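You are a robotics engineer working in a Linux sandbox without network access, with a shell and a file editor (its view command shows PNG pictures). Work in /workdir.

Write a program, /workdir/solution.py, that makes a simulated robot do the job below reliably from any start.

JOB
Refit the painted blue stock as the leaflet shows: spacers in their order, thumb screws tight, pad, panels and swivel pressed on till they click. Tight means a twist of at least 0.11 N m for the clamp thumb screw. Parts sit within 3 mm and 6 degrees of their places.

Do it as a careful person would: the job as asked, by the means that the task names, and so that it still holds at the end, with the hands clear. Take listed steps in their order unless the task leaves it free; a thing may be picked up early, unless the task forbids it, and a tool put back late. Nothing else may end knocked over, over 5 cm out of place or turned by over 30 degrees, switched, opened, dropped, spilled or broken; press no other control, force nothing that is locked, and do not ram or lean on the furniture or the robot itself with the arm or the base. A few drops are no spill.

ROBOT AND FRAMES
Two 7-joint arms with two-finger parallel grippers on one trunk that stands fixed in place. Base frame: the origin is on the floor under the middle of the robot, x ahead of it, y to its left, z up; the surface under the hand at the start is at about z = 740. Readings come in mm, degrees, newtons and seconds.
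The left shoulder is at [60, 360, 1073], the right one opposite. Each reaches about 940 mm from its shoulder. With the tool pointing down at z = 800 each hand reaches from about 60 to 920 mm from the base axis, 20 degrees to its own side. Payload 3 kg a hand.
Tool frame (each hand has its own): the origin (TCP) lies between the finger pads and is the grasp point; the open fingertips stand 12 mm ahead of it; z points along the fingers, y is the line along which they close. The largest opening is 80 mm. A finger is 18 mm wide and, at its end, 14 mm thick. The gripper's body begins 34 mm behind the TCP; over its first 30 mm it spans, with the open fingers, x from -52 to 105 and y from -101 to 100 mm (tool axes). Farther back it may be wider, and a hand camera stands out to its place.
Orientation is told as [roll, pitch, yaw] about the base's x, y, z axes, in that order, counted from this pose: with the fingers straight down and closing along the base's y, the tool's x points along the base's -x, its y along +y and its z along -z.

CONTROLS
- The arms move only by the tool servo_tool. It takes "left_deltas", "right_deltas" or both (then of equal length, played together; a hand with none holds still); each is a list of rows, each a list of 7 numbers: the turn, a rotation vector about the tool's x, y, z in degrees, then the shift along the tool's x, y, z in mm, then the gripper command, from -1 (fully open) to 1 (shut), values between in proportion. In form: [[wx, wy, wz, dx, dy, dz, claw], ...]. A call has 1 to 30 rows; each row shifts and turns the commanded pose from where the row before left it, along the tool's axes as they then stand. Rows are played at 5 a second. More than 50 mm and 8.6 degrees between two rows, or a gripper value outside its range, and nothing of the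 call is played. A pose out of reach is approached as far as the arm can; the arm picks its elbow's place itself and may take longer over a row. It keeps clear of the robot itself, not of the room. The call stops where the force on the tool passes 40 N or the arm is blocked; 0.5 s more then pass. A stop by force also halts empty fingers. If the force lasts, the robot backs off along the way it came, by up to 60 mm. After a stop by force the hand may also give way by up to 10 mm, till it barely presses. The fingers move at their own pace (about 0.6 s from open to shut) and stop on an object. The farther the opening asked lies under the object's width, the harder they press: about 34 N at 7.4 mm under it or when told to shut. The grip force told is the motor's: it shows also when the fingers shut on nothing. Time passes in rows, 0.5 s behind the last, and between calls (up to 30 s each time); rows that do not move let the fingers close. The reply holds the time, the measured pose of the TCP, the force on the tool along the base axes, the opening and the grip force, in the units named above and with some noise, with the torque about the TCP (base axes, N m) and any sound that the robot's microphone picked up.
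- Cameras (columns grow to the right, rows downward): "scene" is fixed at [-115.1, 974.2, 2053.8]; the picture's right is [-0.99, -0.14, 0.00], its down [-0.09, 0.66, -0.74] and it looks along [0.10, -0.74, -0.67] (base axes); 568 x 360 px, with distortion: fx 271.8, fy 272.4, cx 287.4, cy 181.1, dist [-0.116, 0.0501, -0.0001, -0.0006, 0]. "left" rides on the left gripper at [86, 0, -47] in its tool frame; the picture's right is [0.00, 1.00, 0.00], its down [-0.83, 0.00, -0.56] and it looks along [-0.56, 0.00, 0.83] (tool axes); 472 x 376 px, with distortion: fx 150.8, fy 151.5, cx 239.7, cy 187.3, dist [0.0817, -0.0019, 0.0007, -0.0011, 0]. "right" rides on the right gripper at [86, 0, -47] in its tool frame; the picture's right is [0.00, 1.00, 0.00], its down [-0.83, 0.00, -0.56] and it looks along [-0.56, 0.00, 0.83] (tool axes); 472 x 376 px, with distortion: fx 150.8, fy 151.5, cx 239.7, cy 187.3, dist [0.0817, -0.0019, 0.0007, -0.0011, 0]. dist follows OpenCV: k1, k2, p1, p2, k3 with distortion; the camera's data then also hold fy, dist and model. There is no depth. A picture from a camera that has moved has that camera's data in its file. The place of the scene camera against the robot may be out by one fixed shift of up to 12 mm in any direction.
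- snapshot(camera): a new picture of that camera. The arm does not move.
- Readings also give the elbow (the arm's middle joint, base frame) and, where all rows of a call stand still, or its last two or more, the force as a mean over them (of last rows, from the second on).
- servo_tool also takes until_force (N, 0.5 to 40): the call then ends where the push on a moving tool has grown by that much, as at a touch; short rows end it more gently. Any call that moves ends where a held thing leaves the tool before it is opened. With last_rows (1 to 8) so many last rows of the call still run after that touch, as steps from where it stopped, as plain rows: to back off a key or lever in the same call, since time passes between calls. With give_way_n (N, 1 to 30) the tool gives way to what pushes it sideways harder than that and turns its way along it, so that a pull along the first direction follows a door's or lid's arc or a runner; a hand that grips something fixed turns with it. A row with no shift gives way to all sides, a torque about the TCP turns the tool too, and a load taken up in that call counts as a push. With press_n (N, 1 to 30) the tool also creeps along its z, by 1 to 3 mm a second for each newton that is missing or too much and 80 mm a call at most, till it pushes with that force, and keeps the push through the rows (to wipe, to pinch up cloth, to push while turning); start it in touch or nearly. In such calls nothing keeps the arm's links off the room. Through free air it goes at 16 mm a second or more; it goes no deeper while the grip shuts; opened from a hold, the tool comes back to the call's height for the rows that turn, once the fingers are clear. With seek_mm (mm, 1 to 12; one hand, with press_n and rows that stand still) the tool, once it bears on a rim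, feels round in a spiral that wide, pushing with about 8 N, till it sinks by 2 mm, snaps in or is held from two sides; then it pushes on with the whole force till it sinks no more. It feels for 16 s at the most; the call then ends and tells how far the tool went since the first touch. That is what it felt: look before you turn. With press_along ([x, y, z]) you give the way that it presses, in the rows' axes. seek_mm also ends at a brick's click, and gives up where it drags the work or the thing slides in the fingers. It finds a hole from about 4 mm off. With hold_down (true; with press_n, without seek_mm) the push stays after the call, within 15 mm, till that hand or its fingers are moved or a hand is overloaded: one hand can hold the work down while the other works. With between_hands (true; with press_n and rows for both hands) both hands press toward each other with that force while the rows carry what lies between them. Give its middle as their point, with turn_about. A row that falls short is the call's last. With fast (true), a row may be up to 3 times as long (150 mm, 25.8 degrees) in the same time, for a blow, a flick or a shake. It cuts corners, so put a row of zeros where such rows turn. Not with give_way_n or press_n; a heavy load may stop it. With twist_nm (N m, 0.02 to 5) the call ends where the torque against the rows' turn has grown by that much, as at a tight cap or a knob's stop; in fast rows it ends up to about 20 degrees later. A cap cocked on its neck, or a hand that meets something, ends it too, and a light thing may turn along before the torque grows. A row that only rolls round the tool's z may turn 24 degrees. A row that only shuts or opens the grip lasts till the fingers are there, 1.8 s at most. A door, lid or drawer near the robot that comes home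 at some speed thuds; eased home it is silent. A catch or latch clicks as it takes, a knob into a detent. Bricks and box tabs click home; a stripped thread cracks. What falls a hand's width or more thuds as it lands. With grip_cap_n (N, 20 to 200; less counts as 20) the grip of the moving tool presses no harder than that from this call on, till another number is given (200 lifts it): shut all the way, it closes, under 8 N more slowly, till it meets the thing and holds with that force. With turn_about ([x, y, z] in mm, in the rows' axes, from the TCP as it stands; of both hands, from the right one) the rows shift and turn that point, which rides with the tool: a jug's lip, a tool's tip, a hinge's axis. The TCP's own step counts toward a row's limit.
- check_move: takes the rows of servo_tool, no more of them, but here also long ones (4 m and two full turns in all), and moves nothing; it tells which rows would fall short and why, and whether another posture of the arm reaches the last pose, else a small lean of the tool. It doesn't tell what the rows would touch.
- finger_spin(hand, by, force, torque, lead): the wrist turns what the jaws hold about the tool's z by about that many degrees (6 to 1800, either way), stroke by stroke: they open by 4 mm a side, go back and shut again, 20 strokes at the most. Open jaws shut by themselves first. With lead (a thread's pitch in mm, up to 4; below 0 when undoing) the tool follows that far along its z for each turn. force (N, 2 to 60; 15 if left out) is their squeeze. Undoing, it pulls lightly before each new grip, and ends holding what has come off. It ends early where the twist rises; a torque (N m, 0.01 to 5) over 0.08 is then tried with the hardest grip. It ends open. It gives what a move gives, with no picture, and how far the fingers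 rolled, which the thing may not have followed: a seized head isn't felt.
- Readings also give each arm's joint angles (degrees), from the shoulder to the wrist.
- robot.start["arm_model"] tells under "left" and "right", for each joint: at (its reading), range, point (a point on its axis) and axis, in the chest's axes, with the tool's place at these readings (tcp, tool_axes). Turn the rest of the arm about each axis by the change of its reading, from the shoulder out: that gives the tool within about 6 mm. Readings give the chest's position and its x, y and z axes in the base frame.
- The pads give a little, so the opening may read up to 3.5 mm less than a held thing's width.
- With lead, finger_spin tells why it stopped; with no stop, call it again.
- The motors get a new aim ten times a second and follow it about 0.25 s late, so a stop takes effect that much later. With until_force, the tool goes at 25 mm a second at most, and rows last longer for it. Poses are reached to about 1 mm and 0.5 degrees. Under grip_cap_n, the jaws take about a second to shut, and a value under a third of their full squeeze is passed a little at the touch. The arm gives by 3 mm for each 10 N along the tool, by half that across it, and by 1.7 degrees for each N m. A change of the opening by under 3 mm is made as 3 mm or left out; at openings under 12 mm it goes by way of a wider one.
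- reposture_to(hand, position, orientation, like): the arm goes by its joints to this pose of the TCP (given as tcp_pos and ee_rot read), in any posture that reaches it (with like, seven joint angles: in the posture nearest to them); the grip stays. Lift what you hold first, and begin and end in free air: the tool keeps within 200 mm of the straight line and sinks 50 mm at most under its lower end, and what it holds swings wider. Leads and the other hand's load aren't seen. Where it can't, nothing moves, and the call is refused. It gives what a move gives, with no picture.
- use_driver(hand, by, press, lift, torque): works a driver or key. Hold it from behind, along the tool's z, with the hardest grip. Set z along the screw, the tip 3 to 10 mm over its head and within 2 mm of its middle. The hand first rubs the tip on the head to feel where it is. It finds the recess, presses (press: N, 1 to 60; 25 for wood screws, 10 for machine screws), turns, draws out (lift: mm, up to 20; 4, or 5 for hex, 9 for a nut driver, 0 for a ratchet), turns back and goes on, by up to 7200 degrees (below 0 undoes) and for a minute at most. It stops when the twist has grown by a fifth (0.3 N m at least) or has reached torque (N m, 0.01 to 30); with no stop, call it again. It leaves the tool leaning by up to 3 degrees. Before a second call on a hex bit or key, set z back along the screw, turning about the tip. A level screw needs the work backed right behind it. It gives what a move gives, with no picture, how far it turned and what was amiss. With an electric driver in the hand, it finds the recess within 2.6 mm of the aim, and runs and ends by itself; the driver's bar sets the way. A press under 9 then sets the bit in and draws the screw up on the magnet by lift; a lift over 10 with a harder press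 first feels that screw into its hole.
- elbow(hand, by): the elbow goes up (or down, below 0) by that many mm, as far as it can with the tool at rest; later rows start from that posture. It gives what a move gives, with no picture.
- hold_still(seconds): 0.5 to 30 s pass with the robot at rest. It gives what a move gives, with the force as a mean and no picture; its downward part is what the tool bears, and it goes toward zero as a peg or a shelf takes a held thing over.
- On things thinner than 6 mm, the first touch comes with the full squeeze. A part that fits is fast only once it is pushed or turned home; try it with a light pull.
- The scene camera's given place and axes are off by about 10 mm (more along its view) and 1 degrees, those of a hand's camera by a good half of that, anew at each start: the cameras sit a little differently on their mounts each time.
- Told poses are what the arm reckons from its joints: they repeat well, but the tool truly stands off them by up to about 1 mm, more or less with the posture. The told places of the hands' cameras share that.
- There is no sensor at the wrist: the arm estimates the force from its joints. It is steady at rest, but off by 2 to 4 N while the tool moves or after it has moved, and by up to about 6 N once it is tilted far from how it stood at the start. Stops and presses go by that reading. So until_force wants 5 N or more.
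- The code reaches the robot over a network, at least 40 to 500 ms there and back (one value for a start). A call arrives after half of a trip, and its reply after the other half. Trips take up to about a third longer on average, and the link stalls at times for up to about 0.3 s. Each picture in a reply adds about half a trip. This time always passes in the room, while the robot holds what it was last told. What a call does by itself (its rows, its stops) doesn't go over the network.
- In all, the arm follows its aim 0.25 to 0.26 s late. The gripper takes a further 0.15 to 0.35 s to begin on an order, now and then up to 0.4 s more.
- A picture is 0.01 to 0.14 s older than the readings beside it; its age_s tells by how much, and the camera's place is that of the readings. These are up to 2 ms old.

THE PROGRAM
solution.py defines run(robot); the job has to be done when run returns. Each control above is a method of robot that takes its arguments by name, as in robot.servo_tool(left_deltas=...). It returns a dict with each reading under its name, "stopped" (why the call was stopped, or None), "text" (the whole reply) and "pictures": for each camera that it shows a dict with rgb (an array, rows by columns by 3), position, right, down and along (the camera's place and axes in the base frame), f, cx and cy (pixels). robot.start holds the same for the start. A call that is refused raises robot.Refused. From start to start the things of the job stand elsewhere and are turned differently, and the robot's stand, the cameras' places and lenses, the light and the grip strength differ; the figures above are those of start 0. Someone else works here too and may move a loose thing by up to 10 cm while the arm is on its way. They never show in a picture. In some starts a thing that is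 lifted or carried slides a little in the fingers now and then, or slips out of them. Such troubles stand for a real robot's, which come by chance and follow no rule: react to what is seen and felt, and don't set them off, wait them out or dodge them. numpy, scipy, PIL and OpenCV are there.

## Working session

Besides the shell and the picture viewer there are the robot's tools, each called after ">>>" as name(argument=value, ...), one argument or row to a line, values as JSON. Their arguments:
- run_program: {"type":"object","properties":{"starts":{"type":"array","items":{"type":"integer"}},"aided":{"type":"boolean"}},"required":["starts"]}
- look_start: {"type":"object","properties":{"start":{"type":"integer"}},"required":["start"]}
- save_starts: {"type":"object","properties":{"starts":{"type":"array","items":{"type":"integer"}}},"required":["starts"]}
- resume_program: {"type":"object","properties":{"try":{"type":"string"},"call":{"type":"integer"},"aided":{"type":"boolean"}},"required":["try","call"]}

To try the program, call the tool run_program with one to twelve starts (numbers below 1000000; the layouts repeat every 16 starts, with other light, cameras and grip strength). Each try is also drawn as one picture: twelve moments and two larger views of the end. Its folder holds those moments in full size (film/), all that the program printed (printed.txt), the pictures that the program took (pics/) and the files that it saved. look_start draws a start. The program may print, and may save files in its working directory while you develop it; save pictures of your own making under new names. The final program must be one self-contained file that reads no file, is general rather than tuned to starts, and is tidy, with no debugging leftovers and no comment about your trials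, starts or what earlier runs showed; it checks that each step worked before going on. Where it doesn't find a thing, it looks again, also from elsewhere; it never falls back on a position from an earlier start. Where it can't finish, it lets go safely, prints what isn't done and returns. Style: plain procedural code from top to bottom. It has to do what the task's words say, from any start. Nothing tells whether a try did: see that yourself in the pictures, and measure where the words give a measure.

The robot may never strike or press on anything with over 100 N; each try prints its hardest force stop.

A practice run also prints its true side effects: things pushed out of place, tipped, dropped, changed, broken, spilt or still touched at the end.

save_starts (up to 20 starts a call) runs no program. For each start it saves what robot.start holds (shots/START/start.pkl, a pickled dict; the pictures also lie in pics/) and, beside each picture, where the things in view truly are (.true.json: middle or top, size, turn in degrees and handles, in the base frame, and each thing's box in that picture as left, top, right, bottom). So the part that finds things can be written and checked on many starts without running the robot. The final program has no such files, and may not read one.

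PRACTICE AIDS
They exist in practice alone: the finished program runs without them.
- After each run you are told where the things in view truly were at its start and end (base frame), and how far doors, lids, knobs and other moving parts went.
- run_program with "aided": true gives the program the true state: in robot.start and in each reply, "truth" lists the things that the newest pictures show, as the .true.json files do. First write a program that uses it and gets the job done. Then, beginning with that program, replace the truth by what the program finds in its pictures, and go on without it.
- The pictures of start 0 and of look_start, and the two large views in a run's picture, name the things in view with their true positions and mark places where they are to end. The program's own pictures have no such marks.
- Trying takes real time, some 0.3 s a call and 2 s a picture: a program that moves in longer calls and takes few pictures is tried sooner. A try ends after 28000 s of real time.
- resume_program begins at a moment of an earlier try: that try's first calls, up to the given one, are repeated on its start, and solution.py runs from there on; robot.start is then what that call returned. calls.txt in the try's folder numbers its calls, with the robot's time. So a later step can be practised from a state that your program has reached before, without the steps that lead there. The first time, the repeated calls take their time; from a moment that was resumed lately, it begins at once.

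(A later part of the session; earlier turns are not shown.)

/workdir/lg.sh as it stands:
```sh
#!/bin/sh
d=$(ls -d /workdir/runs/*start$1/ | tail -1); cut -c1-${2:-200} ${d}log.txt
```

>>> run_program(
  starts=[97,98,99,104,105,106,107,109,110,111,116,119],
  aided=true,
)

```text
start 97: the program ran to its end; ended at 1603 s after 983 calls; force stops 0; side effects: none; picture: runs/087_start97/film.png
truly, at the start (base frame, mm): white butt spacer middle [585.0, -214.0, 771.0], turned 0.0 degrees; grey butt spacer middle [585.0, -109.0, 771.0], turned 0.0 degrees; orange butt spacer middle [585.0, -162.0, 771.0], turned 0.0 degrees; blue cheek rest middle [417.0, -44.0, 771.0], turned 140.0 degrees; black recoil pad middle [585.0, -268.0, 771.0], turned 0.0 degrees; clamp thumb screw middle [474.0, 114.0, 765.0], turned -51.0 degrees; carbon side panel middle [637.0, 502.0, 764.0], turned -179.0 degrees; rubber grip panel middle [444.0, 339.0, 762.0], turned 69.0 degrees; push button swivel middle [419.0, 395.0, 784.0], turned 0.0 degrees; blue butt stock middle [576.0, 192.0, 785.0], turned -90.0 degrees; stock leaflet middle [813.0, 136.0, 873.0], turned -89.0 degrees; beige work board middle [530.0, 120.0, 764.0], turned -90.0 degrees
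truly, at the end (base frame, mm): white butt spacer middle [576.0, 22.0, 784.0], turned -1.0 degrees; grey butt spacer middle [576.0, 14.0, 784.0], turned -1.0 degrees; orange butt spacer middle [576.0, 6.0, 784.0], turned -1.0 degrees; blue cheek rest middle [538.0, 120.0, 785.0], turned -91.0 degrees; black recoil pad middle [576.0, -12.0, 785.0], turned -1.0 degrees; clamp thumb screw middle [550.0, 80.0, 808.0], turned 134.0 degrees; clamp thumb screw middle [551.0, 158.0, 808.0], turned 160.0 degrees; carbon side panel middle [601.0, 145.0, 805.0], turned 89.0 degrees; rubber grip panel middle [604.0, 291.0, 806.0], turned 90.0 degrees; push button swivel middle [607.0, 49.0, 815.0], turned -92.0 degrees; blue butt stock middle [578.0, 193.0, 785.0], turned -91.0 degrees; beige work board middle [530.0, 121.0, 764.0], turned -90.0 degrees; stock leaflet middle [813.0, 136.0, 873.0], turned -89.0 degrees
done

start 98: the program ran to its end; ended at 1517 s after 1052 calls; force stops 0; side effects: none; picture: runs/087_start98/film.png
truly, at the start (base frame, mm): white butt spacer middle [635.0, -264.0, 771.0], turned 0.0 degrees; grey butt spacer middle [635.0, -159.0, 771.0], turned 0.0 degrees; orange butt spacer middle [635.0, -212.0, 771.0], turned 0.0 degrees; blue cheek rest middle [466.0, -235.0, 771.0], turned 93.0 degrees; black recoil pad middle [635.0, -318.0, 771.0], turned 0.0 degrees; clamp thumb screw middle [739.0, 278.0, 765.0], turned -77.0 degrees; clamp thumb screw middle [459.0, 192.0, 765.0], turned -54.0 degrees; carbon side panel middle [680.0, 420.0, 764.0], turned -90.0 degrees; rubber grip panel middle [617.0, 392.0, 762.0], turned -178.0 degrees; push button swivel middle [469.0, 345.0, 784.0], turned 0.0 degrees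; blue butt stock middle [626.0, 143.0, 785.0], turned -90.0 degrees; beige work board middle [580.0, 70.0, 764.0], turned -90.0 degrees; stock leaflet middle [928.0, 192.0, 873.0], turned -88.0 degrees
truly, at the end (base frame, mm): white butt spacer middle [629.0, -27.0, 784.0], turned 0.0 degrees; grey butt spacer middle [629.0, -35.0, 784.0], turned 0.0 degrees; orange butt spacer middle [629.0, -43.0, 784.0], turned 0.0 degrees; blue cheek rest middle [589.0, 71.0, 785.0], turned -91.0 degrees; black recoil pad middle [629.0, -60.0, 785.0], turned 0.0 degrees; clamp thumb screw middle [602.0, 31.0, 808.0], turned 153.0 degrees; clamp thumb screw middle [602.0, 109.0, 808.0], turned 16.0 degrees; carbon side panel middle [652.0, 97.0, 805.0], turned -90.0 degrees; rubber grip panel middle [653.0, 243.0, 806.0], turned 89.0 degrees; push button swivel middle [660.0, 1.0, 815.0], turned -91.0 degrees; blue butt stock middle [628.0, 145.0, 785.0], turned -90.0 degrees; beige work board middle [581.0, 71.0, 764.0], turned -90.0 degrees; stock leaflet middle [928.0, 192.0, 873.0], turned -88.0 degrees
done

start 99: the program ran to its end; ended at 1541 s after 1042 calls; force stops 0; side effects: none; picture: runs/087_start99/film.png
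truly, at the start (base frame, mm): white butt spacer middle [635.0, -364.0, 771.0], turned 0.0 degrees; grey butt spacer middle [635.0, -259.0, 771.0], turned 0.0 degrees; orange butt spacer middle [635.0, -312.0, 771.0], turned 0.0 degrees; blue cheek rest middle [458.0, -405.0, 771.0], turned -170.0 degrees; black recoil pad middle [635.0, -418.0, 771.0], turned 0.0 degrees; clamp thumb screw middle [766.0, 186.0, 749.0], turned -37.0 degrees; clamp thumb screw middle [477.0, 54.0, 766.0], turned 89.0 degrees; carbon side panel middle [755.0, 100.0, 748.0], turned -87.0 degrees; rubber grip panel middle [563.0, 367.0, 762.0], turned -144.0 degrees; push button swivel middle [469.0, 245.0, 784.0], turned 0.0 degrees; blue butt stock middle [626.0, 43.0, 785.0], turned -90.0 degrees; beige work board middle [580.0, -30.0, 764.0], turned -90.0 degrees; stock leaflet middle [891.0, -59.0, 873.0], turned -86.0 degrees; wooden rod handle middle [860.0, 445.0, 811.0], turned -90.0 degrees; brass rod guide middle [715.0, 495.0, 767.0], turned -90.0 degrees
truly, at the end (base frame, mm): white butt spacer middle [626.0, -127.0, 784.0], turned -1.0 degrees; grey butt spacer middle [626.0, -136.0, 784.0], turned -1.0 degrees; orange butt spacer middle [626.0, -144.0, 784.0], turned -1.0 degrees; blue cheek rest middle [588.0, -29.0, 785.0], turned -91.0 degrees; black recoil pad middle [626.0, -161.0, 785.0], turned -1.0 degrees; clamp thumb screw middle [600.0, -69.0, 808.0], turned 163.0 degrees; clamp thumb screw middle [601.0, 9.0, 808.0], turned -134.0 degrees; carbon side panel middle [651.0, -4.0, 805.0], turned 89.0 degrees; rubber grip panel middle [653.0, 142.0, 806.0], turned -91.0 degrees; push button swivel middle [657.0, -100.0, 815.0], turned -92.0 degrees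; blue butt stock middle [628.0, 44.0, 785.0], turned -91.0 degrees; beige work board middle [580.0, -29.0, 764.0], turned -90.0 degrees; stock leaflet middle [892.0, -58.0, 873.0], turned -86.0 degrees
done

start 104: the program ran to its end; ended at 1637 s after 1040 calls; force stops 0; side effects: none; picture: runs/087_start104/film.png
truly, at the start (base frame, mm): white butt spacer middle [535.0, -214.0, 771.0], turned 0.0 degrees; grey butt spacer middle [535.0, -109.0, 771.0], turned 0.0 degrees; orange butt spacer middle [535.0, -162.0, 771.0], turned 0.0 degrees; blue cheek rest middle [367.0, -49.0, 771.0], turned 85.0 degrees; black recoil pad middle [535.0, -268.0, 771.0], turned 0.0 degrees; clamp thumb screw middle [371.0, 358.0, 765.0], turned -6.0 degrees; clamp thumb screw middle [336.0, 214.0, 765.0], turned -55.0 degrees; carbon side panel middle [537.0, 502.0, 764.0], turned -140.0 degrees; rubber grip panel middle [321.0, 278.0, 756.0], turned 91.0 degrees; push button swivel middle [369.0, 395.0, 784.0], turned 0.0 degrees; blue butt stock middle [526.0, 192.0, 785.0], turned -90.0 degrees; stock leaflet middle [805.0, 179.0, 873.0], turned -101.0 degrees; beige work board middle [480.0, 120.0, 764.0], turned -90.0 degrees
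truly, at the end (base frame, mm): white butt spacer middle [524.0, 21.0, 784.0], turned -2.0 degrees; grey butt spacer middle [524.0, 13.0, 784.0], turned -2.0 degrees; orange butt spacer middle [523.0, 5.0, 784.0], turned -2.0 degrees; blue cheek rest middle [486.0, 120.0, 785.0], turned -92.0 degrees; black recoil pad middle [523.0, -12.0, 785.0], turned -2.0 degrees; clamp thumb screw middle [500.0, 158.0, 808.0], turned 88.0 degrees; clamp thumb screw middle [498.0, 80.0, 808.0], turned 71.0 degrees; carbon side panel middle [550.0, 145.0, 805.0], turned 88.0 degrees; rubber grip panel middle [554.0, 291.0, 806.0], turned 88.0 degrees; push button swivel middle [555.0, 48.0, 815.0], turned -92.0 degrees; blue butt stock middle [527.0, 193.0, 785.0], turned -92.0 degrees; beige work board middle [480.0, 121.0, 764.0], turned -90.0 degrees; stock leaflet middle [805.0, 179.0, 873.0], turned -101.0 degrees
done

start 105: the program ran to its end; ended at 1486 s after 1038 calls; force stops 1, the hardest at 40 N; side effects: none; picture: runs/087_start105/film.png
truly, at the start (base frame, mm): white butt spacer middle [685.0, -364.0, 771.0], turned 0.0 degrees; grey butt spacer middle [685.0, -259.0, 771.0], turned 0.0 degrees; orange butt spacer middle [685.0, -312.0, 771.0], turned 0.0 degrees; blue cheek rest middle [503.0, -279.0, 771.0], turned -100.0 degrees; black recoil pad middle [685.0, -418.0, 771.0], turned 0.0 degrees; clamp thumb screw middle [647.0, 413.0, 753.0], turned -7.0 degrees; clamp thumb screw middle [470.0, 35.0, 754.0], turned 132.0 degrees; carbon side panel middle [780.0, 280.0, 755.0], turned 31.0 degrees; rubber grip panel middle [482.0, 393.0, 757.0], turned -21.0 degrees; push button swivel middle [519.0, 245.0, 784.0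], turned 0.0 degrees; blue butt stock middle [676.0, 42.0, 785.0], turned -90.0 degrees; beige work board middle [630.0, -30.0, 764.0], turned -90.0 degrees
truly, at the end (base frame, mm): white butt spacer middle [678.0, -127.0, 784.0], turned -1.0 degrees; grey butt spacer middle [678.0, -135.0, 784.0], turned -1.0 degrees; orange butt spacer middle [678.0, -143.0, 784.0], turned -1.0 degrees; blue cheek rest middle [638.0, -29.0, 785.0], turned -91.0 degrees; black recoil pad middle [678.0, -160.0, 785.0], turned -1.0 degrees; clamp thumb screw middle [651.0, -69.0, 808.0], turned -166.0 degrees; clamp thumb screw middle [652.0, 9.0, 808.0], turned -134.0 degrees; carbon side panel middle [702.0, -3.0, 805.0], turned 89.0 degrees; rubber grip panel middle [703.0, 143.0, 806.0], turned -90.0 degrees; push button swivel middle [709.0, -99.0, 815.0], turned -92.0 degrees; blue butt stock middle [679.0, 45.0, 785.0], turned -91.0 degrees; beige work board middle [630.0, -29.0, 764.0], turned -90.0 degrees; stock leaflet middle [963.0, -43.0, 873.0], turned -95.0 degrees
trying again: the cheek rest has been moved
done

start 106: the program ran to its end; ended at 1647 s after 1032 calls; force stops 0; side effects: none; picture: runs/087_start106/film.png
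truly, at the start (base frame, mm): white butt spacer middle [685.0, -264.0, 771.0], turned 0.0 degrees; grey butt spacer middle [685.0, -159.0, 771.0], turned 0.0 degrees; orange butt spacer middle [685.0, -212.0, 771.0], turned 0.0 degrees; blue cheek rest middle [505.0, -41.0, 771.0], turned 41.0 degrees; black recoil pad middle [685.0, -318.0, 771.0], turned 0.0 degrees; clamp thumb screw middle [477.0, 476.0, 765.0], turned -105.0 degrees; clamp thumb screw middle [579.0, 106.0, 765.0], turned 53.0 degrees; carbon side panel middle [789.0, 402.0, 755.0], turned -163.0 degrees; rubber grip panel middle [554.0, 252.0, 762.0], turned 21.0 degrees; push button swivel middle [519.0, 345.0, 784.0], turned 0.0 degrees; blue butt stock middle [676.0, 143.0, 785.0], turned -90.0 degrees; beige work board middle [630.0, 70.0, 764.0], turned -90.0 degrees
truly, at the end (base frame, mm): white butt spacer middle [678.0, -27.0, 784.0], turned -1.0 degrees; grey butt spacer middle [677.0, -35.0, 784.0], turned -1.0 degrees; orange butt spacer middle [677.0, -43.0, 784.0], turned -1.0 degrees; blue cheek rest middle [638.0, 71.0, 785.0], turned -91.0 degrees; black recoil pad middle [678.0, -60.0, 785.0], turned -1.0 degrees; clamp thumb screw middle [652.0, 109.0, 808.0], turned 135.0 degrees; clamp thumb screw middle [651.0, 31.0, 808.0], turned 135.0 degrees; carbon side panel middle [701.0, 97.0, 805.0], turned 89.0 degrees; rubber grip panel middle [703.0, 243.0, 806.0], turned -91.0 degrees; push button swivel middle [709.0, 0.0, 815.0], turned -91.0 degrees; blue butt stock middle [678.0, 145.0, 785.0], turned -91.0 degrees; beige work board middle [630.0, 71.0, 764.0], turned -90.0 degrees; stock leaflet middle [933.0, -2.0, 873.0], turned -93.0 degrees
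done

start 107: the program ran to its end; ended at 1378 s after 939 calls; force stops 0; side effects: none; picture: runs/087_start107/film.png
truly, at the start (base frame, mm): white butt spacer middle [585.0, -364.0, 771.0], turned 0.0 degrees; grey butt spacer middle [585.0, -259.0, 771.0], turned 0.0 degrees; orange butt spacer middle [585.0, -312.0, 771.0], turned 0.0 degrees; blue cheek rest middle [432.0, -436.0, 771.0], turned 103.0 degrees; black recoil pad middle [585.0, -418.0, 771.0], turned 0.0 degrees; clamp thumb screw middle [526.0, 247.0, 765.0], turned 147.0 degrees; clamp thumb screw middle [481.0, 343.0, 761.0], turned 156.0 degrees; carbon side panel middle [415.0, 144.0, 760.0], turned -77.0 degrees; rubber grip panel middle [662.0, 319.0, 763.0], turned -47.0 degrees; push button swivel middle [419.0, 245.0, 784.0], turned 0.0 degrees; wooden rod handle middle [810.0, 445.0, 811.0], turned -90.0 degrees; blue butt stock middle [576.0, 42.0, 785.0], turned -90.0 degrees; brass rod guide middle [665.0, 495.0, 767.0], turned -90.0 degrees; stock leaflet middle [870.0, 2.0, 873.0], turned -108.0 degrees; beige work board middle [530.0, -30.0, 764.0], turned -90.0 degrees; yellow spout cap middle [760.0, 515.0, 772.0], turned -90.0 degrees
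truly, at the end (base frame, mm): white butt spacer middle [574.0, -128.0, 784.0], turned -1.0 degrees; grey butt spacer middle [574.0, -136.0, 784.0], turned -1.0 degrees; orange butt spacer middle [574.0, -144.0, 784.0], turned -1.0 degrees; blue cheek rest middle [536.0, -30.0, 785.0], turned -91.0 degrees; black recoil pad middle [574.0, -161.0, 785.0], turned -1.0 degrees; clamp thumb screw middle [548.0, -69.0, 808.0], turned 135.0 degrees; clamp thumb screw middle [549.0, 9.0, 808.0], turned -134.0 degrees; carbon side panel middle [599.0, -4.0, 805.0], turned -91.0 degrees; rubber grip panel middle [601.0, 142.0, 806.0], turned -91.0 degrees; push button swivel middle [605.0, -101.0, 815.0], turned -91.0 degrees; blue butt stock middle [576.0, 44.0, 785.0], turned -91.0 degrees; beige work board middle [530.0, -29.0, 764.0], turned -90.0 degrees; stock leaflet middle [870.0, 2.0, 873.0], turned -108.0 degrees
done

start 109: the program ran to its end; ended at 1348 s after 896 calls; force stops 1, the hardest at 40 N; side effects: none; picture: runs/087_start109/film.png
truly, at the start (base frame, mm): white butt spacer middle [635.0, -264.0, 771.0], turned 0.0 degrees; grey butt spacer middle [635.0, -159.0, 771.0], turned 0.0 degrees; orange butt spacer middle [635.0, -212.0, 771.0], turned 0.0 degrees; blue cheek rest middle [469.0, -338.0, 771.0], turned 114.0 degrees; black recoil pad middle [635.0, -318.0, 771.0], turned 0.0 degrees; clamp thumb screw middle [616.0, 449.0, 765.0], turned -62.0 degrees; clamp thumb screw middle [517.0, 158.0, 765.0], turned 10.0 degrees; carbon side panel middle [729.0, 435.0, 756.0], turned -177.0 degrees; rubber grip panel middle [482.0, 258.0, 762.0], turned 125.0 degrees; push button swivel middle [469.0, 345.0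, 784.0], turned 0.0 degrees; blue butt stock middle [626.0, 143.0, 785.0], turned -90.0 degrees; beige work board middle [580.0, 70.0, 764.0], turned -90.0 degrees; stock leaflet middle [918.0, 30.0, 873.0], turned -88.0 degrees
truly, at the end (base frame, mm): white butt spacer middle [623.0, -28.0, 784.0], turned -1.0 degrees; grey butt spacer middle [623.0, -36.0, 784.0], turned -1.0 degrees; orange butt spacer middle [622.0, -44.0, 784.0], turned -1.0 degrees; blue cheek rest middle [585.0, 70.0, 785.0], turned -91.0 degrees; black recoil pad middle [622.0, -62.0, 785.0], turned -1.0 degrees; clamp thumb screw middle [596.0, 31.0, 808.0], turned -167.0 degrees; clamp thumb screw middle [598.0, 109.0, 808.0], turned 165.0 degrees; carbon side panel middle [648.0, 95.0, 805.0], turned 89.0 degrees; rubber grip panel middle [652.0, 241.0, 806.0], turned 87.0 degrees; push button swivel middle [654.0, -1.0, 815.0], turned -92.0 degrees; blue butt stock middle [625.0, 143.0, 785.0], turned -91.0 degrees; beige work board middle [580.0, 71.0, 764.0], turned -90.0 degrees; stock leaflet middle [918.0, 30.0, 873.0], turned -88.0 degrees
done

start 110: the program ran to its end; ended at 1595 s after 1031 calls; force stops 1, the hardest at 40 N; side effects: none; picture: runs/087_start110/film.png
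truly, at the start (base frame, mm): white butt spacer middle [585.0, -364.0, 771.0], turned 0.0 degrees; grey butt spacer middle [585.0, -259.0, 771.0], turned 0.0 degrees; orange butt spacer middle [585.0, -312.0, 771.0], turned 0.0 degrees; blue cheek rest middle [419.0, 22.0, 771.0], turned 163.0 degrees; black recoil pad middle [585.0, -418.0, 771.0], turned 0.0 degrees; clamp thumb screw middle [531.0, 268.0, 765.0], turned 119.0 degrees; clamp thumb screw middle [690.0, 341.0, 765.0], turned -45.0 degrees; carbon side panel middle [630.0, 320.0, 764.0], turned -90.0 degrees; rubber grip panel middle [496.0, 356.0, 762.0], turned 88.0 degrees; push button swivel middle [419.0, 245.0, 784.0], turned 0.0 degrees; wooden rod handle middle [810.0, 445.0, 811.0], turned -90.0 degrees; blue butt stock middle [576.0, 43.0, 785.0], turned -90.0 degrees; beige work board middle [530.0, -30.0, 764.0], turned -90.0 degrees; brass rod guide middle [665.0, 495.0, 767.0], turned -90.0 degrees
truly, at the end (base frame, mm): white butt spacer middle [573.0, -128.0, 784.0], turned -1.0 degrees; grey butt spacer middle [573.0, -136.0, 784.0], turned -1.0 degrees; orange butt spacer middle [573.0, -144.0, 784.0], turned -1.0 degrees; blue cheek rest middle [536.0, -29.0, 785.0], turned -91.0 degrees; black recoil pad middle [572.0, -161.0, 785.0], turned -1.0 degrees; clamp thumb screw middle [549.0, 9.0, 808.0], turned -178.0 degrees; clamp thumb screw middle [547.0, -69.0, 808.0], turned -135.0 degrees; carbon side panel middle [599.0, -4.0, 805.0], turned -91.0 degrees; rubber grip panel middle [602.0, 142.0, 806.0], turned 89.0 degrees; push button swivel middle [604.0, -101.0, 815.0], turned -93.0 degrees; blue butt stock middle [576.0, 44.0, 785.0], turned -91.0 degrees;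 beige work board middle [530.0, -29.0, 764.0], turned -90.0 degrees; stock leaflet middle [842.0, -49.0, 873.0], turned -89.0 degrees
done

start 111: the program ran to its end; ended at 1463 s after 977 calls; force stops 0; side effects: none; picture: runs/087_start111/film.png
truly, at the start (base frame, mm): white butt spacer middle [635.0, -314.0, 771.0], turned 0.0 degrees; grey butt spacer middle [635.0, -209.0, 771.0], turned 0.0 degrees; orange butt spacer middle [635.0, -262.0, 771.0], turned 0.0 degrees; blue cheek rest middle [480.0, 9.0, 771.0], turned 118.0 degrees; black recoil pad middle [635.0, -368.0, 771.0], turned 0.0 degrees; clamp thumb screw middle [592.0, 301.0, 766.0], turned -168.0 degrees; clamp thumb screw middle [504.0, 348.0, 766.0], turned -15.0 degrees; carbon side panel middle [746.0, 376.0, 755.0], turned 41.0 degrees; rubber grip panel middle [484.0, 162.0, 762.0], turned 160.0 degrees; push button swivel middle [469.0, 295.0, 784.0], turned 0.0 degrees; blue butt stock middle [626.0, 93.0, 785.0], turned -90.0 degrees; beige work board middle [580.0, 20.0, 764.0], turned -90.0 degrees
truly, at the end (base frame, mm): white butt spacer middle [626.0, -77.0, 784.0], turned 0.0 degrees; grey butt spacer middle [626.0, -85.0, 784.0], turned 0.0 degrees; orange butt spacer middle [626.0, -93.0, 784.0], turned 0.0 degrees; blue cheek rest middle [587.0, 21.0, 785.0], turned -90.0 degrees; black recoil pad middle [626.0, -110.0, 785.0], turned 0.0 degrees; clamp thumb screw middle [600.0, 59.0, 808.0], turned 168.0 degrees; clamp thumb screw middle [599.0, -19.0, 808.0], turned -164.0 degrees; carbon side panel middle [650.0, 47.0, 805.0], turned 90.0 degrees; rubber grip panel middle [650.0, 193.0, 806.0], turned 89.0 degrees; push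 button swivel middle [657.0, -49.0, 815.0], turned -91.0 degrees; blue butt stock middle [626.0, 95.0, 785.0], turned -90.0 degrees; beige work board middle [580.0, 21.0, 764.0], turned -90.0 degrees; stock leaflet middle [908.0, 17.0, 873.0], turned -84.0 degrees
done

start 116: the program ran to its end; ended at 1466 s after 1009 calls; force stops 0; side effects: none; picture: runs/087_start116/film.png
truly, at the start (base frame, mm): white butt spacer middle [585.0, -214.0, 771.0], turned 0.0 degrees; grey butt spacer middle [585.0, -109.0, 771.0], turned 0.0 degrees; orange butt spacer middle [585.0, -162.0, 771.0], turned 0.0 degrees; blue cheek rest middle [413.0, 1.0, 771.0], turned 151.0 degrees; black recoil pad middle [585.0, -268.0, 771.0], turned 0.0 degrees; clamp thumb screw middle [513.0, 422.0, 766.0], turned -32.0 degrees; clamp thumb screw middle [501.0, 502.0, 766.0], turned -54.0 degrees; carbon side panel middle [698.0, 448.0, 755.0], turned 47.0 degrees; rubber grip panel middle [369.0, 286.0, 756.0], turned 52.0 degrees; push button swivel middle [419.0, 395.0, 784.0], turned 0.0 degrees; blue butt stock middle [576.0, 192.0, 785.0], turned -90.0 degrees; beige work board middle [530.0, 120.0, 764.0], turned -90.0 degrees; stock leaflet middle [844.0, 108.0, 873.0], turned -87.0 degrees
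truly, at the end (base frame, mm): white butt spacer middle [575.0, 22.0, 784.0], turned -1.0 degrees; grey butt spacer middle [575.0, 14.0, 784.0], turned -1.0 degrees; orange butt spacer middle [574.0, 6.0, 784.0], turned -1.0 degrees; blue cheek rest middle [536.0, 120.0, 785.0], turned -91.0 degrees; black recoil pad middle [574.0, -11.0, 785.0], turned -1.0 degrees; clamp thumb screw middle [548.0, 81.0, 808.0], turned 49.0 degrees; clamp thumb screw middle [550.0, 159.0, 808.0], turned -120.0 degrees; carbon side panel middle [600.0, 146.0, 804.0], turned 89.0 degrees; rubber grip panel middle [602.0, 292.0, 806.0], turned 89.0 degrees; push button swivel middle [606.0, 49.0, 814.0], turned -92.0 degrees; blue butt stock middle [576.0, 194.0, 785.0], turned -91.0 degrees; beige work board middle [530.0, 121.0, 764.0], turned -90.0 degrees; stock leaflet middle [844.0, 108.0, 873.0], turned -87.0 degrees
trying again: the grey spacer has slipped
done

start 119: the program ran to its end; ended at 1947 s after 1326 calls; force stops 0; side effects: none; picture: runs/087_start119/film.png
truly, at the start (base frame, mm): white butt spacer middle [685.0, -314.0, 771.0], turned 0.0 degrees; grey butt spacer middle [685.0, -209.0, 771.0], turned 0.0 degrees; orange butt spacer middle [685.0, -262.0, 771.0], turned 0.0 degrees; blue cheek rest middle [539.0, 49.0, 771.0], turned 92.0 degrees; black recoil pad middle [685.0, -368.0, 771.0], turned 0.0 degrees; clamp thumb screw middle [767.0, 289.0, 765.0], turned -115.0 degrees; clamp thumb screw middle [503.0, 224.0, 765.0], turned 75.0 degrees; carbon side panel middle [769.0, 380.0, 757.0], turned -49.0 degrees; rubber grip panel middle [559.0, 407.0, 762.0], turned -12.0 degrees; push button swivel middle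 [519.0, 295.0, 784.0], turned 0.0 degrees; blue butt stock middle [676.0, 93.0, 785.0], turned -90.0 degrees; beige work board middle [630.0, 20.0, 764.0], turned -90.0 degrees; stock leaflet middle [926.0, 100.0, 873.0], turned -87.0 degrees
truly, at the end (base frame, mm): white butt spacer middle [679.0, -77.0, 784.0], turned 0.0 degrees; grey butt spacer middle [679.0, -85.0, 784.0], turned 0.0 degrees; orange butt spacer middle [679.0, -93.0, 784.0], turned 0.0 degrees; blue cheek rest middle [639.0, 21.0, 785.0], turned -90.0 degrees; black recoil pad middle [679.0, -110.0, 785.0], turned 0.0 degrees; clamp thumb screw middle [652.0, 59.0, 808.0], turned 107.0 degrees; clamp thumb screw middle [651.0, -19.0, 808.0], turned -163.0 degrees; carbon side panel middle [702.0, 47.0, 805.0], turned -90.0 degrees; rubber grip panel middle [702.0, 193.0, 806.0], turned -90.0 degrees; push button swivel middle [709.0, -49.0, 815.0], turned -92.0 degrees; blue butt stock middle [678.0, 95.0, 785.0], turned -90.0 degrees; beige work board middle [630.0, 21.0, 764.0], turned -90.0 degrees; stock leaflet middle [926.0, 100.0, 873.0], turned -87.0 degrees
trying again: the white spacer has slipped
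trying again: the white spacer is not where it was
trying again: the white spacer was not gripped well
trying again: the white spacer was not gripped well
done
```

```bash
cd /workdir; for s in 86 105 109 110; do ./lg.sh $s 150 | grep -B3 -A2 "STOP stopped.*40 N" | grep -v "far \|fit "; echo; done; ./lg.sh 119 200 | grep -v "far " | grep -v "score -\?0.[01]" | awk '/PART white/{f=1} /PART grey/{f=0} f' | uniq -f2 | grep -v "survey\|leaflet\|PART\|stock\|unreachable" | cut -c1-200 | head -60
```

```text
 868  1361      press left 22 at [ 22.  -48.4 825.9] F [-7.6  2.7 21.1]
 869  1361       heard: snap
 869  1362      press left 26 at [ 22.  -48.3 824.9] F [-9.3  3.6 24.7]
 870  1362       STOP stopped in row 2 (left hand): the force on the tool passed its limit at 40 N (the readings are from after the stop); the command
 883  1375    stock [ -0.5  -0.1 785.1] yaw -1.8 err [-0.3  0.1  0.1] yaw -2.0

 967  1420      press left 26 at [ 25.8 -46.  826.4] F [-10.7   6.3  25.7]
 968  1420       heard: snap
 968  1421      press left 30 at [ 26.  -45.8 825.5] F [-9.9  8.4 29.5]
 969  1421       STOP stopped in row 2 (left hand): the force on the tool passed its limit at 40 N (the readings are from after the stop); the command
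 982  1430    stock [  2.5   1.7 785.1] yaw -0.6 err [-0.2 -1.1  0.1] yaw -1.0

 821  1274      press left 22 at [ 22.8 -48.4 826.3] F [-7.9  2.4 21.7]
 822  1274       heard: snap
 822  1276      press left 26 at [ 22.6 -48.  825.4] F [-7.9  3.4 24.7]
 823  1276       STOP stopped in row 2 (left hand): the force on the tool passed its limit at 40 N (the readings are from after the stop); the command
 836  1288    stock [ -0.4   0.8 784.9] yaw -1.3 err [ 0.1  1.3 -0.1] yaw -1.0

 854  1404      feel left [ -0.  -0. -16.] went 9.4 at [ 26.   99.6 830.1] F [-0.2  1.6  0. ] stop
 855  1406      press left 14 at [ 26.1  99.5 829.7] F [-5.6  4.4 14.5]
 856  1406       heard: snap
 856  1406       STOP stopped in row 3 (left hand): the force on the tool passed its limit at 40 N (the readings are from after the stop); the command
 856  1407      press left 22 at [ 26.7  99.5 828.8] F [-0.5  1.2 -0.5]
 857  1408       SHORT left [0.5 0.  9.7] at [601.9 141.8 858.2] [0.0, 0.1, -69.7] J [8.2, 24.8, 13.7, 119.9, -9.7, 36.4, -41.2] F [ 0.7  0.3 -1.5]

 115   135    fit white spacer score 0.61 at [   9.8 -407.3  772. ] yaw -0.0 tilt 0.8 | err [-0.1 -0.4  1. ] true yaw 0.0 tilt 90 pics [25]
 116   135   pick right white spacer cost 13.5 lean [-0.8 -0.2] yaw -0 at [ 0.  0. 20.] cant None
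 121   143     shut on 7.0 miss [ 0.4 -0.1 -0.3] F [0.6 0.6 0. ] J [-10.6, 38.8, 15.1, 108.5, -18.1, 34.8, 16.5]
 122   144    picked w 7.0
 129   156      feel right [ -0.  -0. -21.] went 14.2 at [   1.9 -215.8  791.9] F [ 0.3 -0.8  0.3] stop
 130   158      press right 12 at [   2.4 -215.4  791.8] F [-1.7 -1.9 11.2]
 137   166      feel right [ 0.  11.5  0. ] went 5.8 at [   1.6 -207.9  805.2] F [1.3 0.  0.4] stop
 140   170      feel right [ 0.  11.5  0. ] went 6.1 at [  -0.1 -207.6  805.4] F [ 0.5  0.2 -0.6] stop
 143   175      feel right [ 0.  11.5  0. ] went 6.0 at [   1.2 -207.7  806.5] F [ 0.4  0.  -0.9] stop
 147   181      feel right [ 0.  11.5  0. ] went 6.1 at [   1.  -207.6  803.6] F [ 0.9 -1.3 -0.4] stop
 153   188      feel right [ 0.  11.5  0. ] went 6.4 at [   3.  -207.3  806.4] F [ 1.7 -1.6 -0.2] stop
 160   197      feel right [ 0.  11.5  0. ] went 6.3 at [   3.4 -207.4  805.1] F [ 0.7 -0.6 -0.2] stop
 163   201      feel right [ 0.  11.5  0. ] went 6.5 at [   2.4 -207.2  803.4] F [ 0.8 -0.3 -0.5] stop
 166   206      feel right [ 0.  11.5  0. ] went 6.3 at [   3.3 -207.4  803.2] F [-0.1 -0.7 -0.1] stop
 173   214      feel right [ 0.  11.5  0. ] went 6.4 at [   2.3 -207.3  804.4] F [ 0.7 -1.1  0. ] stop
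 180   223      feel right [ 0.  11.5  0. ] went 6.3 at [   2.7 -207.4  807.3] F [ 0.9 -0.9 -0.6] stop
 184   228      feel right [ 0.  11.5  0. ] went 6.4 at [  -0.3 -207.3  806.1] F [ 1.2 -1.6 -0.4] stop
 189   235      feel right [ 0.  11.5  0. ] went 7.5 at [  -0.3 -206.2  807.3] F [ 1.9 -0.2  0.9] stop
 189   235 TROUBLE <run_path>.Trouble: the white spacer has slipped ['f', 'refit', 'bring', 'slide_in', 'hop', 'check_grip']
 191   238   recover white spacer
 203   247 TROUBLE <run_path>.Trouble: the white spacer is not where it was ['f', 'refit', 'f', 'recover', 'locate']
 235   281   recover white spacer
 249   298    fit white spacer score 0.24 at [-189.8 -445.1  770.2] yaw -89.9 tilt 6.7 | err [-194.8 -150.2  -11.8] true yaw 0.0 tilt 90 pics [39]
 273   322    fit white spacer score 0.23 at [-190.7 -434.5  770.2] yaw -90.1 tilt 4.4 | err [-195.6 -139.7  -11.8] true yaw 0.0 tilt 90 pics [45]
 274   322   pick right white spacer cost 8.5 lean [0.1 4.4] yaw 90 at [ 0.  0. 20.] cant None
 278   330     shut on 0.0 miss [-0.1 -0.1 -0.2] F [0.3 0.2 0.3] J [-27.8, 19.5, 25.8, 146.6, -22.7, 21.7, -71.5]
 279   331 TROUBLE <run_path>.Trouble: the white spacer was not gripped well ['f', 'refit', 'bring', 'fetch', 'f', 'pick']
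 295   349       SHORT right [ 2.6 -1.2  0.8] at [ 452.6 -501.2 1000.8] [0.1, 0.3, 0.2] J [-30.8, -17.2, 11.1, 148.1, 4.3, 49.2, -23.3] F [ 1.2 -0.3 -0.7]
 312   366    MISSING ['white spacer']
 312   366   recover white spacer
 326   381    fit white spacer score 0.24 at [-188.9 -432.   768.7] yaw -90.0 tilt 9.2 | err [-193.8 -137.2  -13.3] true yaw 0.0 tilt 90 pics [56]
 350   405    fit white spacer score 0.24 at [-190.4 -422.2  769.6] yaw -90.0 tilt 4.7 | err [-195.3 -127.4  -12.4] true yaw 0.0 tilt 90 pics [62]
 351   405   pick right white spacer cost 15.0 lean [0.2 4.7] yaw 90 at [ 0.  0. 20.] cant None
 357   415     shut on 0.0 miss [-0.4  0.4 -0.2] F [-0.4  0.3 -0.5] J [-31.1, 20.8, 30.2, 145.7, -27.0, 23.4, -66.6]
 358   416 TROUBLE <run_path>.Trouble: the white spacer was not gripped well ['f', 'refit', 'bring', 'fetch', 'f', 'pick']
 393   454    MISSING ['white spacer']
 393   454   recover white spacer
 397   465       SHORT right [-1.3  2.2  0.8] at [ 770.2 -253.8  857.5] [0.4, -0.1, 0.2] J [1.4, 44.5, 8.8, 84.9, -7.4, 51.0, 12.2] F [ 1.  -0.2  0. ]
 408   473    fit white spacer score 0.86 at [   3.2 -294.2  783. ] yaw -0.1 tilt 0.2 | err [-1.1 -0.3  1. ] true yaw 0.0 tilt 90 pics [73]
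 408   473    fit white spacer score 0.59 at [  14.9 -294.1  783. ] yaw -0.1 tilt 0.2 | err [10.6 -0.2  1. ] true yaw 0.0 tilt 90 pics [73]
 408   473    fit white spacer score 0.86 at [   3.2 -294.2  783. ] yaw -0.1 tilt 0.2 | err [-1.1 -0.3  1. ] true yaw 0.0 tilt 90 pics [73]
 432   497    fit white spacer score 0.92 at [   3.5 -294.5  783.2] yaw 0.0 tilt 0.1 | err [-0.9 -0.5  1.2] true yaw 0.0 tilt 90 pics [79]
 433   497   pick right white spacer cost 15.5 lean [-0.1 -0. ] yaw 0 at [ 0.  0. 22.] cant None
 437   503     shut on 7.0 miss [-0.4  0.3  0.1] F [ 1.9 -0.1  1. ] J [7.1, 37.8, 7.6, 106.2, -8.0, 36.7, 19.7]
 438   504    picked w 7.0
 446   516      feel right [ -0.  -0. -21.] went 14.1 at [   2.4 -214.4  794.3] F [0.3 0.  0.2] stop
 447   518      press right 12 at [   2.7 -214.   794.2] F [-1.3 -1.  11.7]
 454   527      feel right [ 0.  11.5  0. ] went 11.3 at [   2.1 -200.8  808. ] F [ 1.1 -0.1 -0.2] 
 455   529      feel right [ 0.1 22.   0.1] went 16.5 at [   2.2 -184.3  807.9] F [-0.2 -1.2  0. ] stop
 467   547      feel right [ 0.1 33.2  0.1] went 25.3 at [   2.6 -185.   795.9] F [ 0.8 -0.6  0.7] stop
 481   559    fit white spacer score 0.73 at [   1.8 -170.4  785.2] yaw 0.0 tilt 0.2 | err [-0.  -0.5  1.2] true yaw 0.0 tilt 90 pics [83]
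 481   559   home white spacer
```

```bash
cd /workdir && cat runs/08[147]_start*/log.txt | grep -o "heard.*" | sort | uniq -c; cat src/e_scene.py
```

```text
    137 heard: snap
      2 heard: thud


# ---------------------------------------------------------------- finding things in pictures

CORNER, EXTENT = vec(-330, -660), vec(780, 1280)
TABLE_FRONT, TABLE_END = -240.0, -578.0
GOOD = 0.2
PLAY = {"screw": vec(6, 6, 5, 15, 15, 15), "panel": vec(6, 6, 5, 15, 15, 15), "cheek": vec(6, 6, 3, 1.5, 4, 8),
        "swivel": vec(6, 6, 3, 1.5, 4, 8), "plate": vec(6, 6, 3, 0.3, 4, 8),
        "on the rods": vec(0.2, 6, 0.2, 0.1, 0.1, 0.3), "flat": vec(6, 6, 1, 0.2, 0.2, 8), "rolling": vec(6, 6, 4, 10, 10, 15)}


def bench(p, R=np.eye(3)):
    """Pose in the base frame of a pose in the bench frame."""
    return chain(S["bench"], (np.asarray(p, float), R))


def on_bench(points):
    return at(inverse(S["bench"]), points)


def seat(name):
    return chain(S["stock"], (vec(*PARTS[name]["seat"]), np.eye(3)))


def home(name):
    """The pose of a part in its rack or holder."""
    return bench(vec(*PARTS[name]["home"]), turn(90 * Z * (name == "swivel")))


def grid(height, cell):
    """Points of a level grid over the bench; its rows run along y."""
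    rows, columns = np.indices((EXTENT[::-1] / cell).astype(int))
    return np.dstack([CORNER[0] + cell * columns, CORNER[1] + cell * rows, np.full(rows.shape, height)])


def from_the_edge(p):
    """How far a point lies inside the board's edges."""
    place = on_bench(p)
    return min(*(place - WORK_BOARD.min(0))[:2], *(WORK_BOARD.max(0) - place)[:2])


def floor_under(p):
    return BOARD if from_the_edge(p) > 0 else TABLE


def likeness(view, colour):
    """How much each pixel looks like this colour, from 0 to 1."""
    if colour not in view["maps"]:
        red, green, blue = np.moveaxis(view["rgb"] / S["white"][view["camera"]], -1, 0)
        warmth = (red - blue) / (red + blue + 0.1)
        ramps = {"blue": [(-warmth - 0.15) / 0.15],
                 "dark": [(0.9 - red) / 0.2, (0.01 - warmth) / 0.06, (warmth + 0.4) / 0.1],
                 "grey": [(0.0 - warmth) / 0.06, (warmth + 0.4) / 0.1, (1.3 - red) / 0.2],
                 "white": [(blue - 0.9) / 0.2, (0.01 - warmth) / 0.04, (warmth + 0.3) / 0.1],
                 "paper": [(0.11 - warmth) / 0.08],
                 "orange": [((red - green) / (red + green + 0.1) - 0.17) / 0.08]}[colour]
        view["maps"][colour] = np.prod(np.clip(ramps, 0, 1), axis=0).astype(np.float32)
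    return view["maps"][colour]


def laid_out(view, colour, plane, mask):
    """A colour's likeness on the points of a plane, and where the picture shows them."""
    uv = project(view, plane)
    seen = sample(mask, uv, 1) == 0
    return sample(likeness(view, colour), uv) * seen, seen


def match(image, pieces, turns, cell):
    """For each cell, the best agreement of the image with the pieces' footprint, and the index of its turn."""
    size = int((np.linalg.norm(np.vstack(pieces), axis=1).max() + 16) / cell)
    scores = []
    for R in turns:
        inside = np.zeros((2 * size + 1, 2 * size + 1), np.uint8)
        for piece in pieces:
            hull = cv2.convexHull(((piece @ R.T)[:, :2] / cell + size).astype(np.float32))
            cv2.fillConvexPoly(inside, np.round(hull * 8).astype(np.int32), 1, shift=3)
        distance = cv2.distanceTransform(1 - inside, cv2.DIST_L2, 3) * cell
        ring = (distance > 6) & (distance < 15)
        kernel = (inside / inside.sum() - 0.8 * ring / ring.sum()).astype(np.float32)
        scores.append(cv2.filter2D(image.astype(np.float32), -1, kernel, borderType=cv2.BORDER_CONSTANT))
    return np.max(scores, 0), np.argmax(scores, 0)


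def spot_stock(views):
    """Rough pose of the stock from pictures of the whole table, and how well it matched."""
    plane = grid(TOP - 8, 4.0) + 560 * X
    turns = [turn(yaw * Z) for yaw in range(-30, 31, 5)]
    best = (None, 0.0)
    for view in views:
        score, which = match(laid_out(view, "blue", plane, covered(view))[0], STOCK["pieces"][:-2], turns, 4.0)
        cell = np.unravel_index(score.argmax(), score.shape)
        if score[cell] > best[1]:
            best = (vec(*plane[cell][:2], AXIS), turns[which[cell]]), score[cell]
    return best


def board_colour(views):
    strip = at(S["bench"], box(np.arange(-195, -85, 5), np.arange(-490, 350, 5), (BOARD,)))
    colours = []
    for view in views:
        uv = project(view, strip)
        colours.append(sample(view["rgb"], uv)[0][sample(covered(view), uv, 1)[0] == 0])
    return np.median(np.vstack(colours), axis=0)


def spot_leaflet(views):
    """Pose of the middle of the leaning leaflet's foot, and how well it matched."""
    plane = grid(TABLE, 4.0)
    paper, seen = np.sum([laid_out(view, "paper", at(S["bench"], plane), covered(view, standing()))
                          for view in views], axis=0)
    turns = [turn(yaw * Z) for yaw in np.arange(-27, 27.1, 1.5)]
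    score, which = match(paper / np.maximum(seen, 1) * (plane[..., 0] > 116), [box((-4, 20), (-210, 210), (0,))], turns, 4.0)
    score *= (plane[..., 0] < 280) & (abs(plane[..., 1] + 50) < 220)
    cell = np.unravel_index(score.argmax(), score.shape)
    return bench(vec(plane[cell][0] - 12, plane[cell][1], 0), turns[which[cell]]), score[cell]


def on_stock(name, pose):
    """Whether a part in this pose is on its way into its seat, or in it."""
    x, y, z = at(inverse(seat(name)), pose[0])
    return {"plate": abs(x) < 6 and -36 < y < 4 and abs(z) < 4, "cheek": -42 < x < 4 and abs(y) < 5 and abs(z) < 8,
            }.get(PARTS[name]["kind"], math.hypot(x, y) < 4 and -4 < z < 9 and pose[1][2, 2] > 0.9)


def has_fallen(name, pose):
    """Whether a part in this pose lies on its face or its back, where no grip suits its seat."""
    return name in FALLEN and pose[1][2, 2] < (-0.6 if name in SCREWS else 0.6)


def looks(name, pose):
    return FALLEN[name] if has_fallen(name, pose) else PARTS[name]


def standing(*left_out):
    """The stock, its pegs and all parts that lie somewhere, as (shape, pose) pairs."""
    parts = [(PARTS[name], pose) for name, pose in S["poses"].items() if name not in left_out]
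    return [(STOCK, S["stock"]), (dict(pieces=PEGS), S["bench"]), *parts]


def masks_for(name, pose, views):
    """What hides a part or could be taken for it. The stock does neither to a part that sits on its top."""
    things = standing(name)[int(pose[0][2] > TOP - 4):]
    return [covered(view, things) for view in views]


def usual_tilts(name):
    kind = PARTS[name]["kind"]
    if kind == "screw":
        return [turn(yaw * Z) @ turn(80 * Y) for yaw in range(0, 360, 40)]
    tilts = {"cheek": [(0, 0, 0), (0, 0, 180)],
             "panel": [(0, 0, 0), (20, 0, 0), (-20, 0, 0), (0, 20, 0), (0, -20, 0)]}.get(kind, [(0, 0, 0)])
    return [turn(vec(*tilt)) for tilt in tilts]


def open_ground(name, plane, on_top):
    """The points of a grid at which to look for a part: over the stock, or else on the free bench."""
    x, y = plane[..., 0], plane[..., 1]
    if on_top:
        return (abs(x) < 80) & (abs(y + 25) < 200)
    leaflet = at(inverse(S["leaflet"]), at(S["bench"], plane))
    bare = (x > TABLE_FRONT) & (y > TABLE_END) & (y < 480) & ((y < 415) | (x < 50)) & (x < 260)
    bare &= (leaflet[..., 0] < 0) | (abs(leaflet[..., 1]) > 215)
    return bare & (x < WORK_BOARD[:, 0].max()) if PARTS[name]["colour"] in ("white", "grey") else bare


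def candidates(name, views, fallen, on_top):
    """Likely places of a part, from matching its footprint with each picture laid onto the bench: for each, the poses to try."""
    shape = FALLEN[name] if fallen else PARTS[name]
    tilts = shape["tilts"] if fallen else usual_tilts(name)
    rise = shape["height"] if fallen else 19 if shape["kind"] in ("cheek", "plate") else 12
    footprint = shape["pieces"][0] @ tilts[0].T if fallen else shape["pieces"][0]
    turns = [turn(yaw * Z) for yaw in ((0,) if name in SCREWS else range(-84, 90, 12))]
    plane, found = grid(TOP + 10 if on_top else BOARD + min(rise + 4, 13), 3.0), []
    ground = open_ground(name, plane, on_top)
    for view in views:
        camera = on_bench(eye(view)[0])
        steep = np.linalg.norm(plane - camera, axis=2) < 1.5 * (camera[2] - plane[..., 2]) + 30
        image = laid_out(view, shape["colour"], at(S["bench"], plane), covered(view, standing(name)[on_top:]))[0] * ground
        score, which = match(image, [footprint], turns, 3.0)
        for cell in map(tuple, np.argwhere((score > 0.3) & (score == cv2.dilate(score, np.ones((11, 11), np.uint8))) & steep)):
            ray = plane[cell] - camera
            height = (TOP if on_top else floor_under(at(S["bench"], plane[cell]))) + rise
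            found.append((score[cell], bench(camera + ray * (height - camera[2]) / ray[2], turns[which[cell]])))
    poses = []
    for _, pose in sorted(found, key=lambda entry: -entry[0]):
        if all(np.linalg.norm(pose[0] - known[0]) > 18 for known in poses):
            poses.append(pose)
    return [[(p, R @ tilt) for tilt in tilts] for p, R in poses[:4]]


def agreement(shape, pose, views, masks):
    """Share of the silhouette that has the part's colour, less what spills over round it; None if it is hidden."""
    inside, around = [], []
    for view, hidden in zip(views, masks):
        body, whole, unlit = (paint(view, np.zeros_like(hidden), pieces, pose) for pieces in
                              ([shape.get("lit", shape["pieces"][0])], shape["pieces"], shape.get("unlit", [])))
        ring = cv2.dilate(whole, np.ones((9, 9), np.uint8)) > cv2.dilate(whole, np.ones((5, 5), np.uint8))
        inside.append(likeness(view, shape["colour"])[(hidden == 0) & (body > unlit)])
        around.append(likeness(view, shape["colour"])[(hidden == 0) & (ring | (unlit > 0))])
    inside, around = np.concatenate(inside), np.concatenate(around)
    return inside.mean() - 0.7 * around.mean() if min(len(inside), len(around)) > 30 else None


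def supported(name, pose, heights):
    """Whether a part could rest in this pose: neither sunk into the bench nor hanging in the air."""
    points = at(pose, PARTS[name]["points"])
    sunk = max(floor_under(p) - p[2] for p in points[np.argsort(points[:, 2])[:8]])
    askew = PARTS[name]["kind"] == "panel" and -0.97 < pose[1][2, 2] < 0
    allowed = 4 if has_fallen(name, pose) else 6
    return on_stock(name, pose) or (sunk < allowed and not askew and clearance(heights, pose, PARTS[name]["hull"]) < 5)


def best_fit(name, guesses, views):
    """Fits a part from each guess. Returns the best pose and its score."""
    def remoteness(view):
        return np.linalg.norm(eye(view)[0] - place) + 1000.0 * sample(covered(view), project(view, [place]), 1)[0, 0]

    def scored(guess, reaches):
        pose, support = fit(shape, guess, near, masks, play, reaches)
        odds = (1 if supported(name, pose, heights) else 0.5) * (0.75 if pose[1][2, 2] < -0.9 else 1)
        return pose, odds * support * (agreement(shape, pose, near, masks) or 0)

    shape, place, heights = looks(name, guesses[0]), guesses[0][0], widened(height_map(name), 4)
    near = sorted(views, key=remoteness)[:3]
    near = near[:2] + [view for view in near[2:] if remoteness(view) < 300]
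    masks = masks_for(name, guesses[0], near)
    on_rods = name in SPACERS and on_stock(name, guesses[0])
    play = PLAY["on the rods" if on_rods else shape.get("play", shape["kind"])]
    if "core" in shape:
        core = dict(shape, pieces=shape["core"])
        guesses = [fit(core, guess, near, masks, play, (14, 10, 6))[0] for guess in guesses]
    rough = sorted((scored(guess, (7, 5, 4, 2.5)) for guess in guesses), key=lambda result: -result[1])
    return max((scored(pose, (3, 2, 1.5)) for pose, _ in rough[:3]), key=lambda result: result[1])


def hole_darkness(pose, views):
    """How dark the spots are at which the pad has its holes in this pose; a middling value where they are hidden."""
    found = []
    for view, x in itertools.product(views, (-37.5, 37.5)):
        spots = at(pose, [(x + aside, 12.6, 0) for aside in (0, -1.5, 1.5, -9, 9)])
        uv, hidden = project(view, spots), masks_for("recoil pad", pose, [view])[0]
        if unit(eye(view)[0] - spots[0]) @ pose[1][:, 1] > 0.2 and not sample(hidden, uv, 1).any():
            brightness = sample(view["rgb"], uv)[0].mean(1)
            found.append(1 - brightness[:3].min() / brightness[3:].min())
    return max(found, default=0.2)


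def recognise(name, views):
    """The best pose for a part in these pictures, and its score. After a mishap it may lie any way, even on the stock."""
    upset = name in S["upset"] and name in FALLEN
    ways = (False, True) if upset else (False,)
    levels = ways if PARTS[name]["kind"] in ("screw", "panel", "swivel") else (False,)
    places = [guesses for fallen, on_top in itertools.product(ways, levels) for guesses in candidates(name, views, fallen, on_top)]
    places += [[home(name)]] if "home" in PARTS[name] else []
    return max((best_fit(name, guesses, views) for guesses in places), key=lambda result: result[1], default=(None, 0.0))
```

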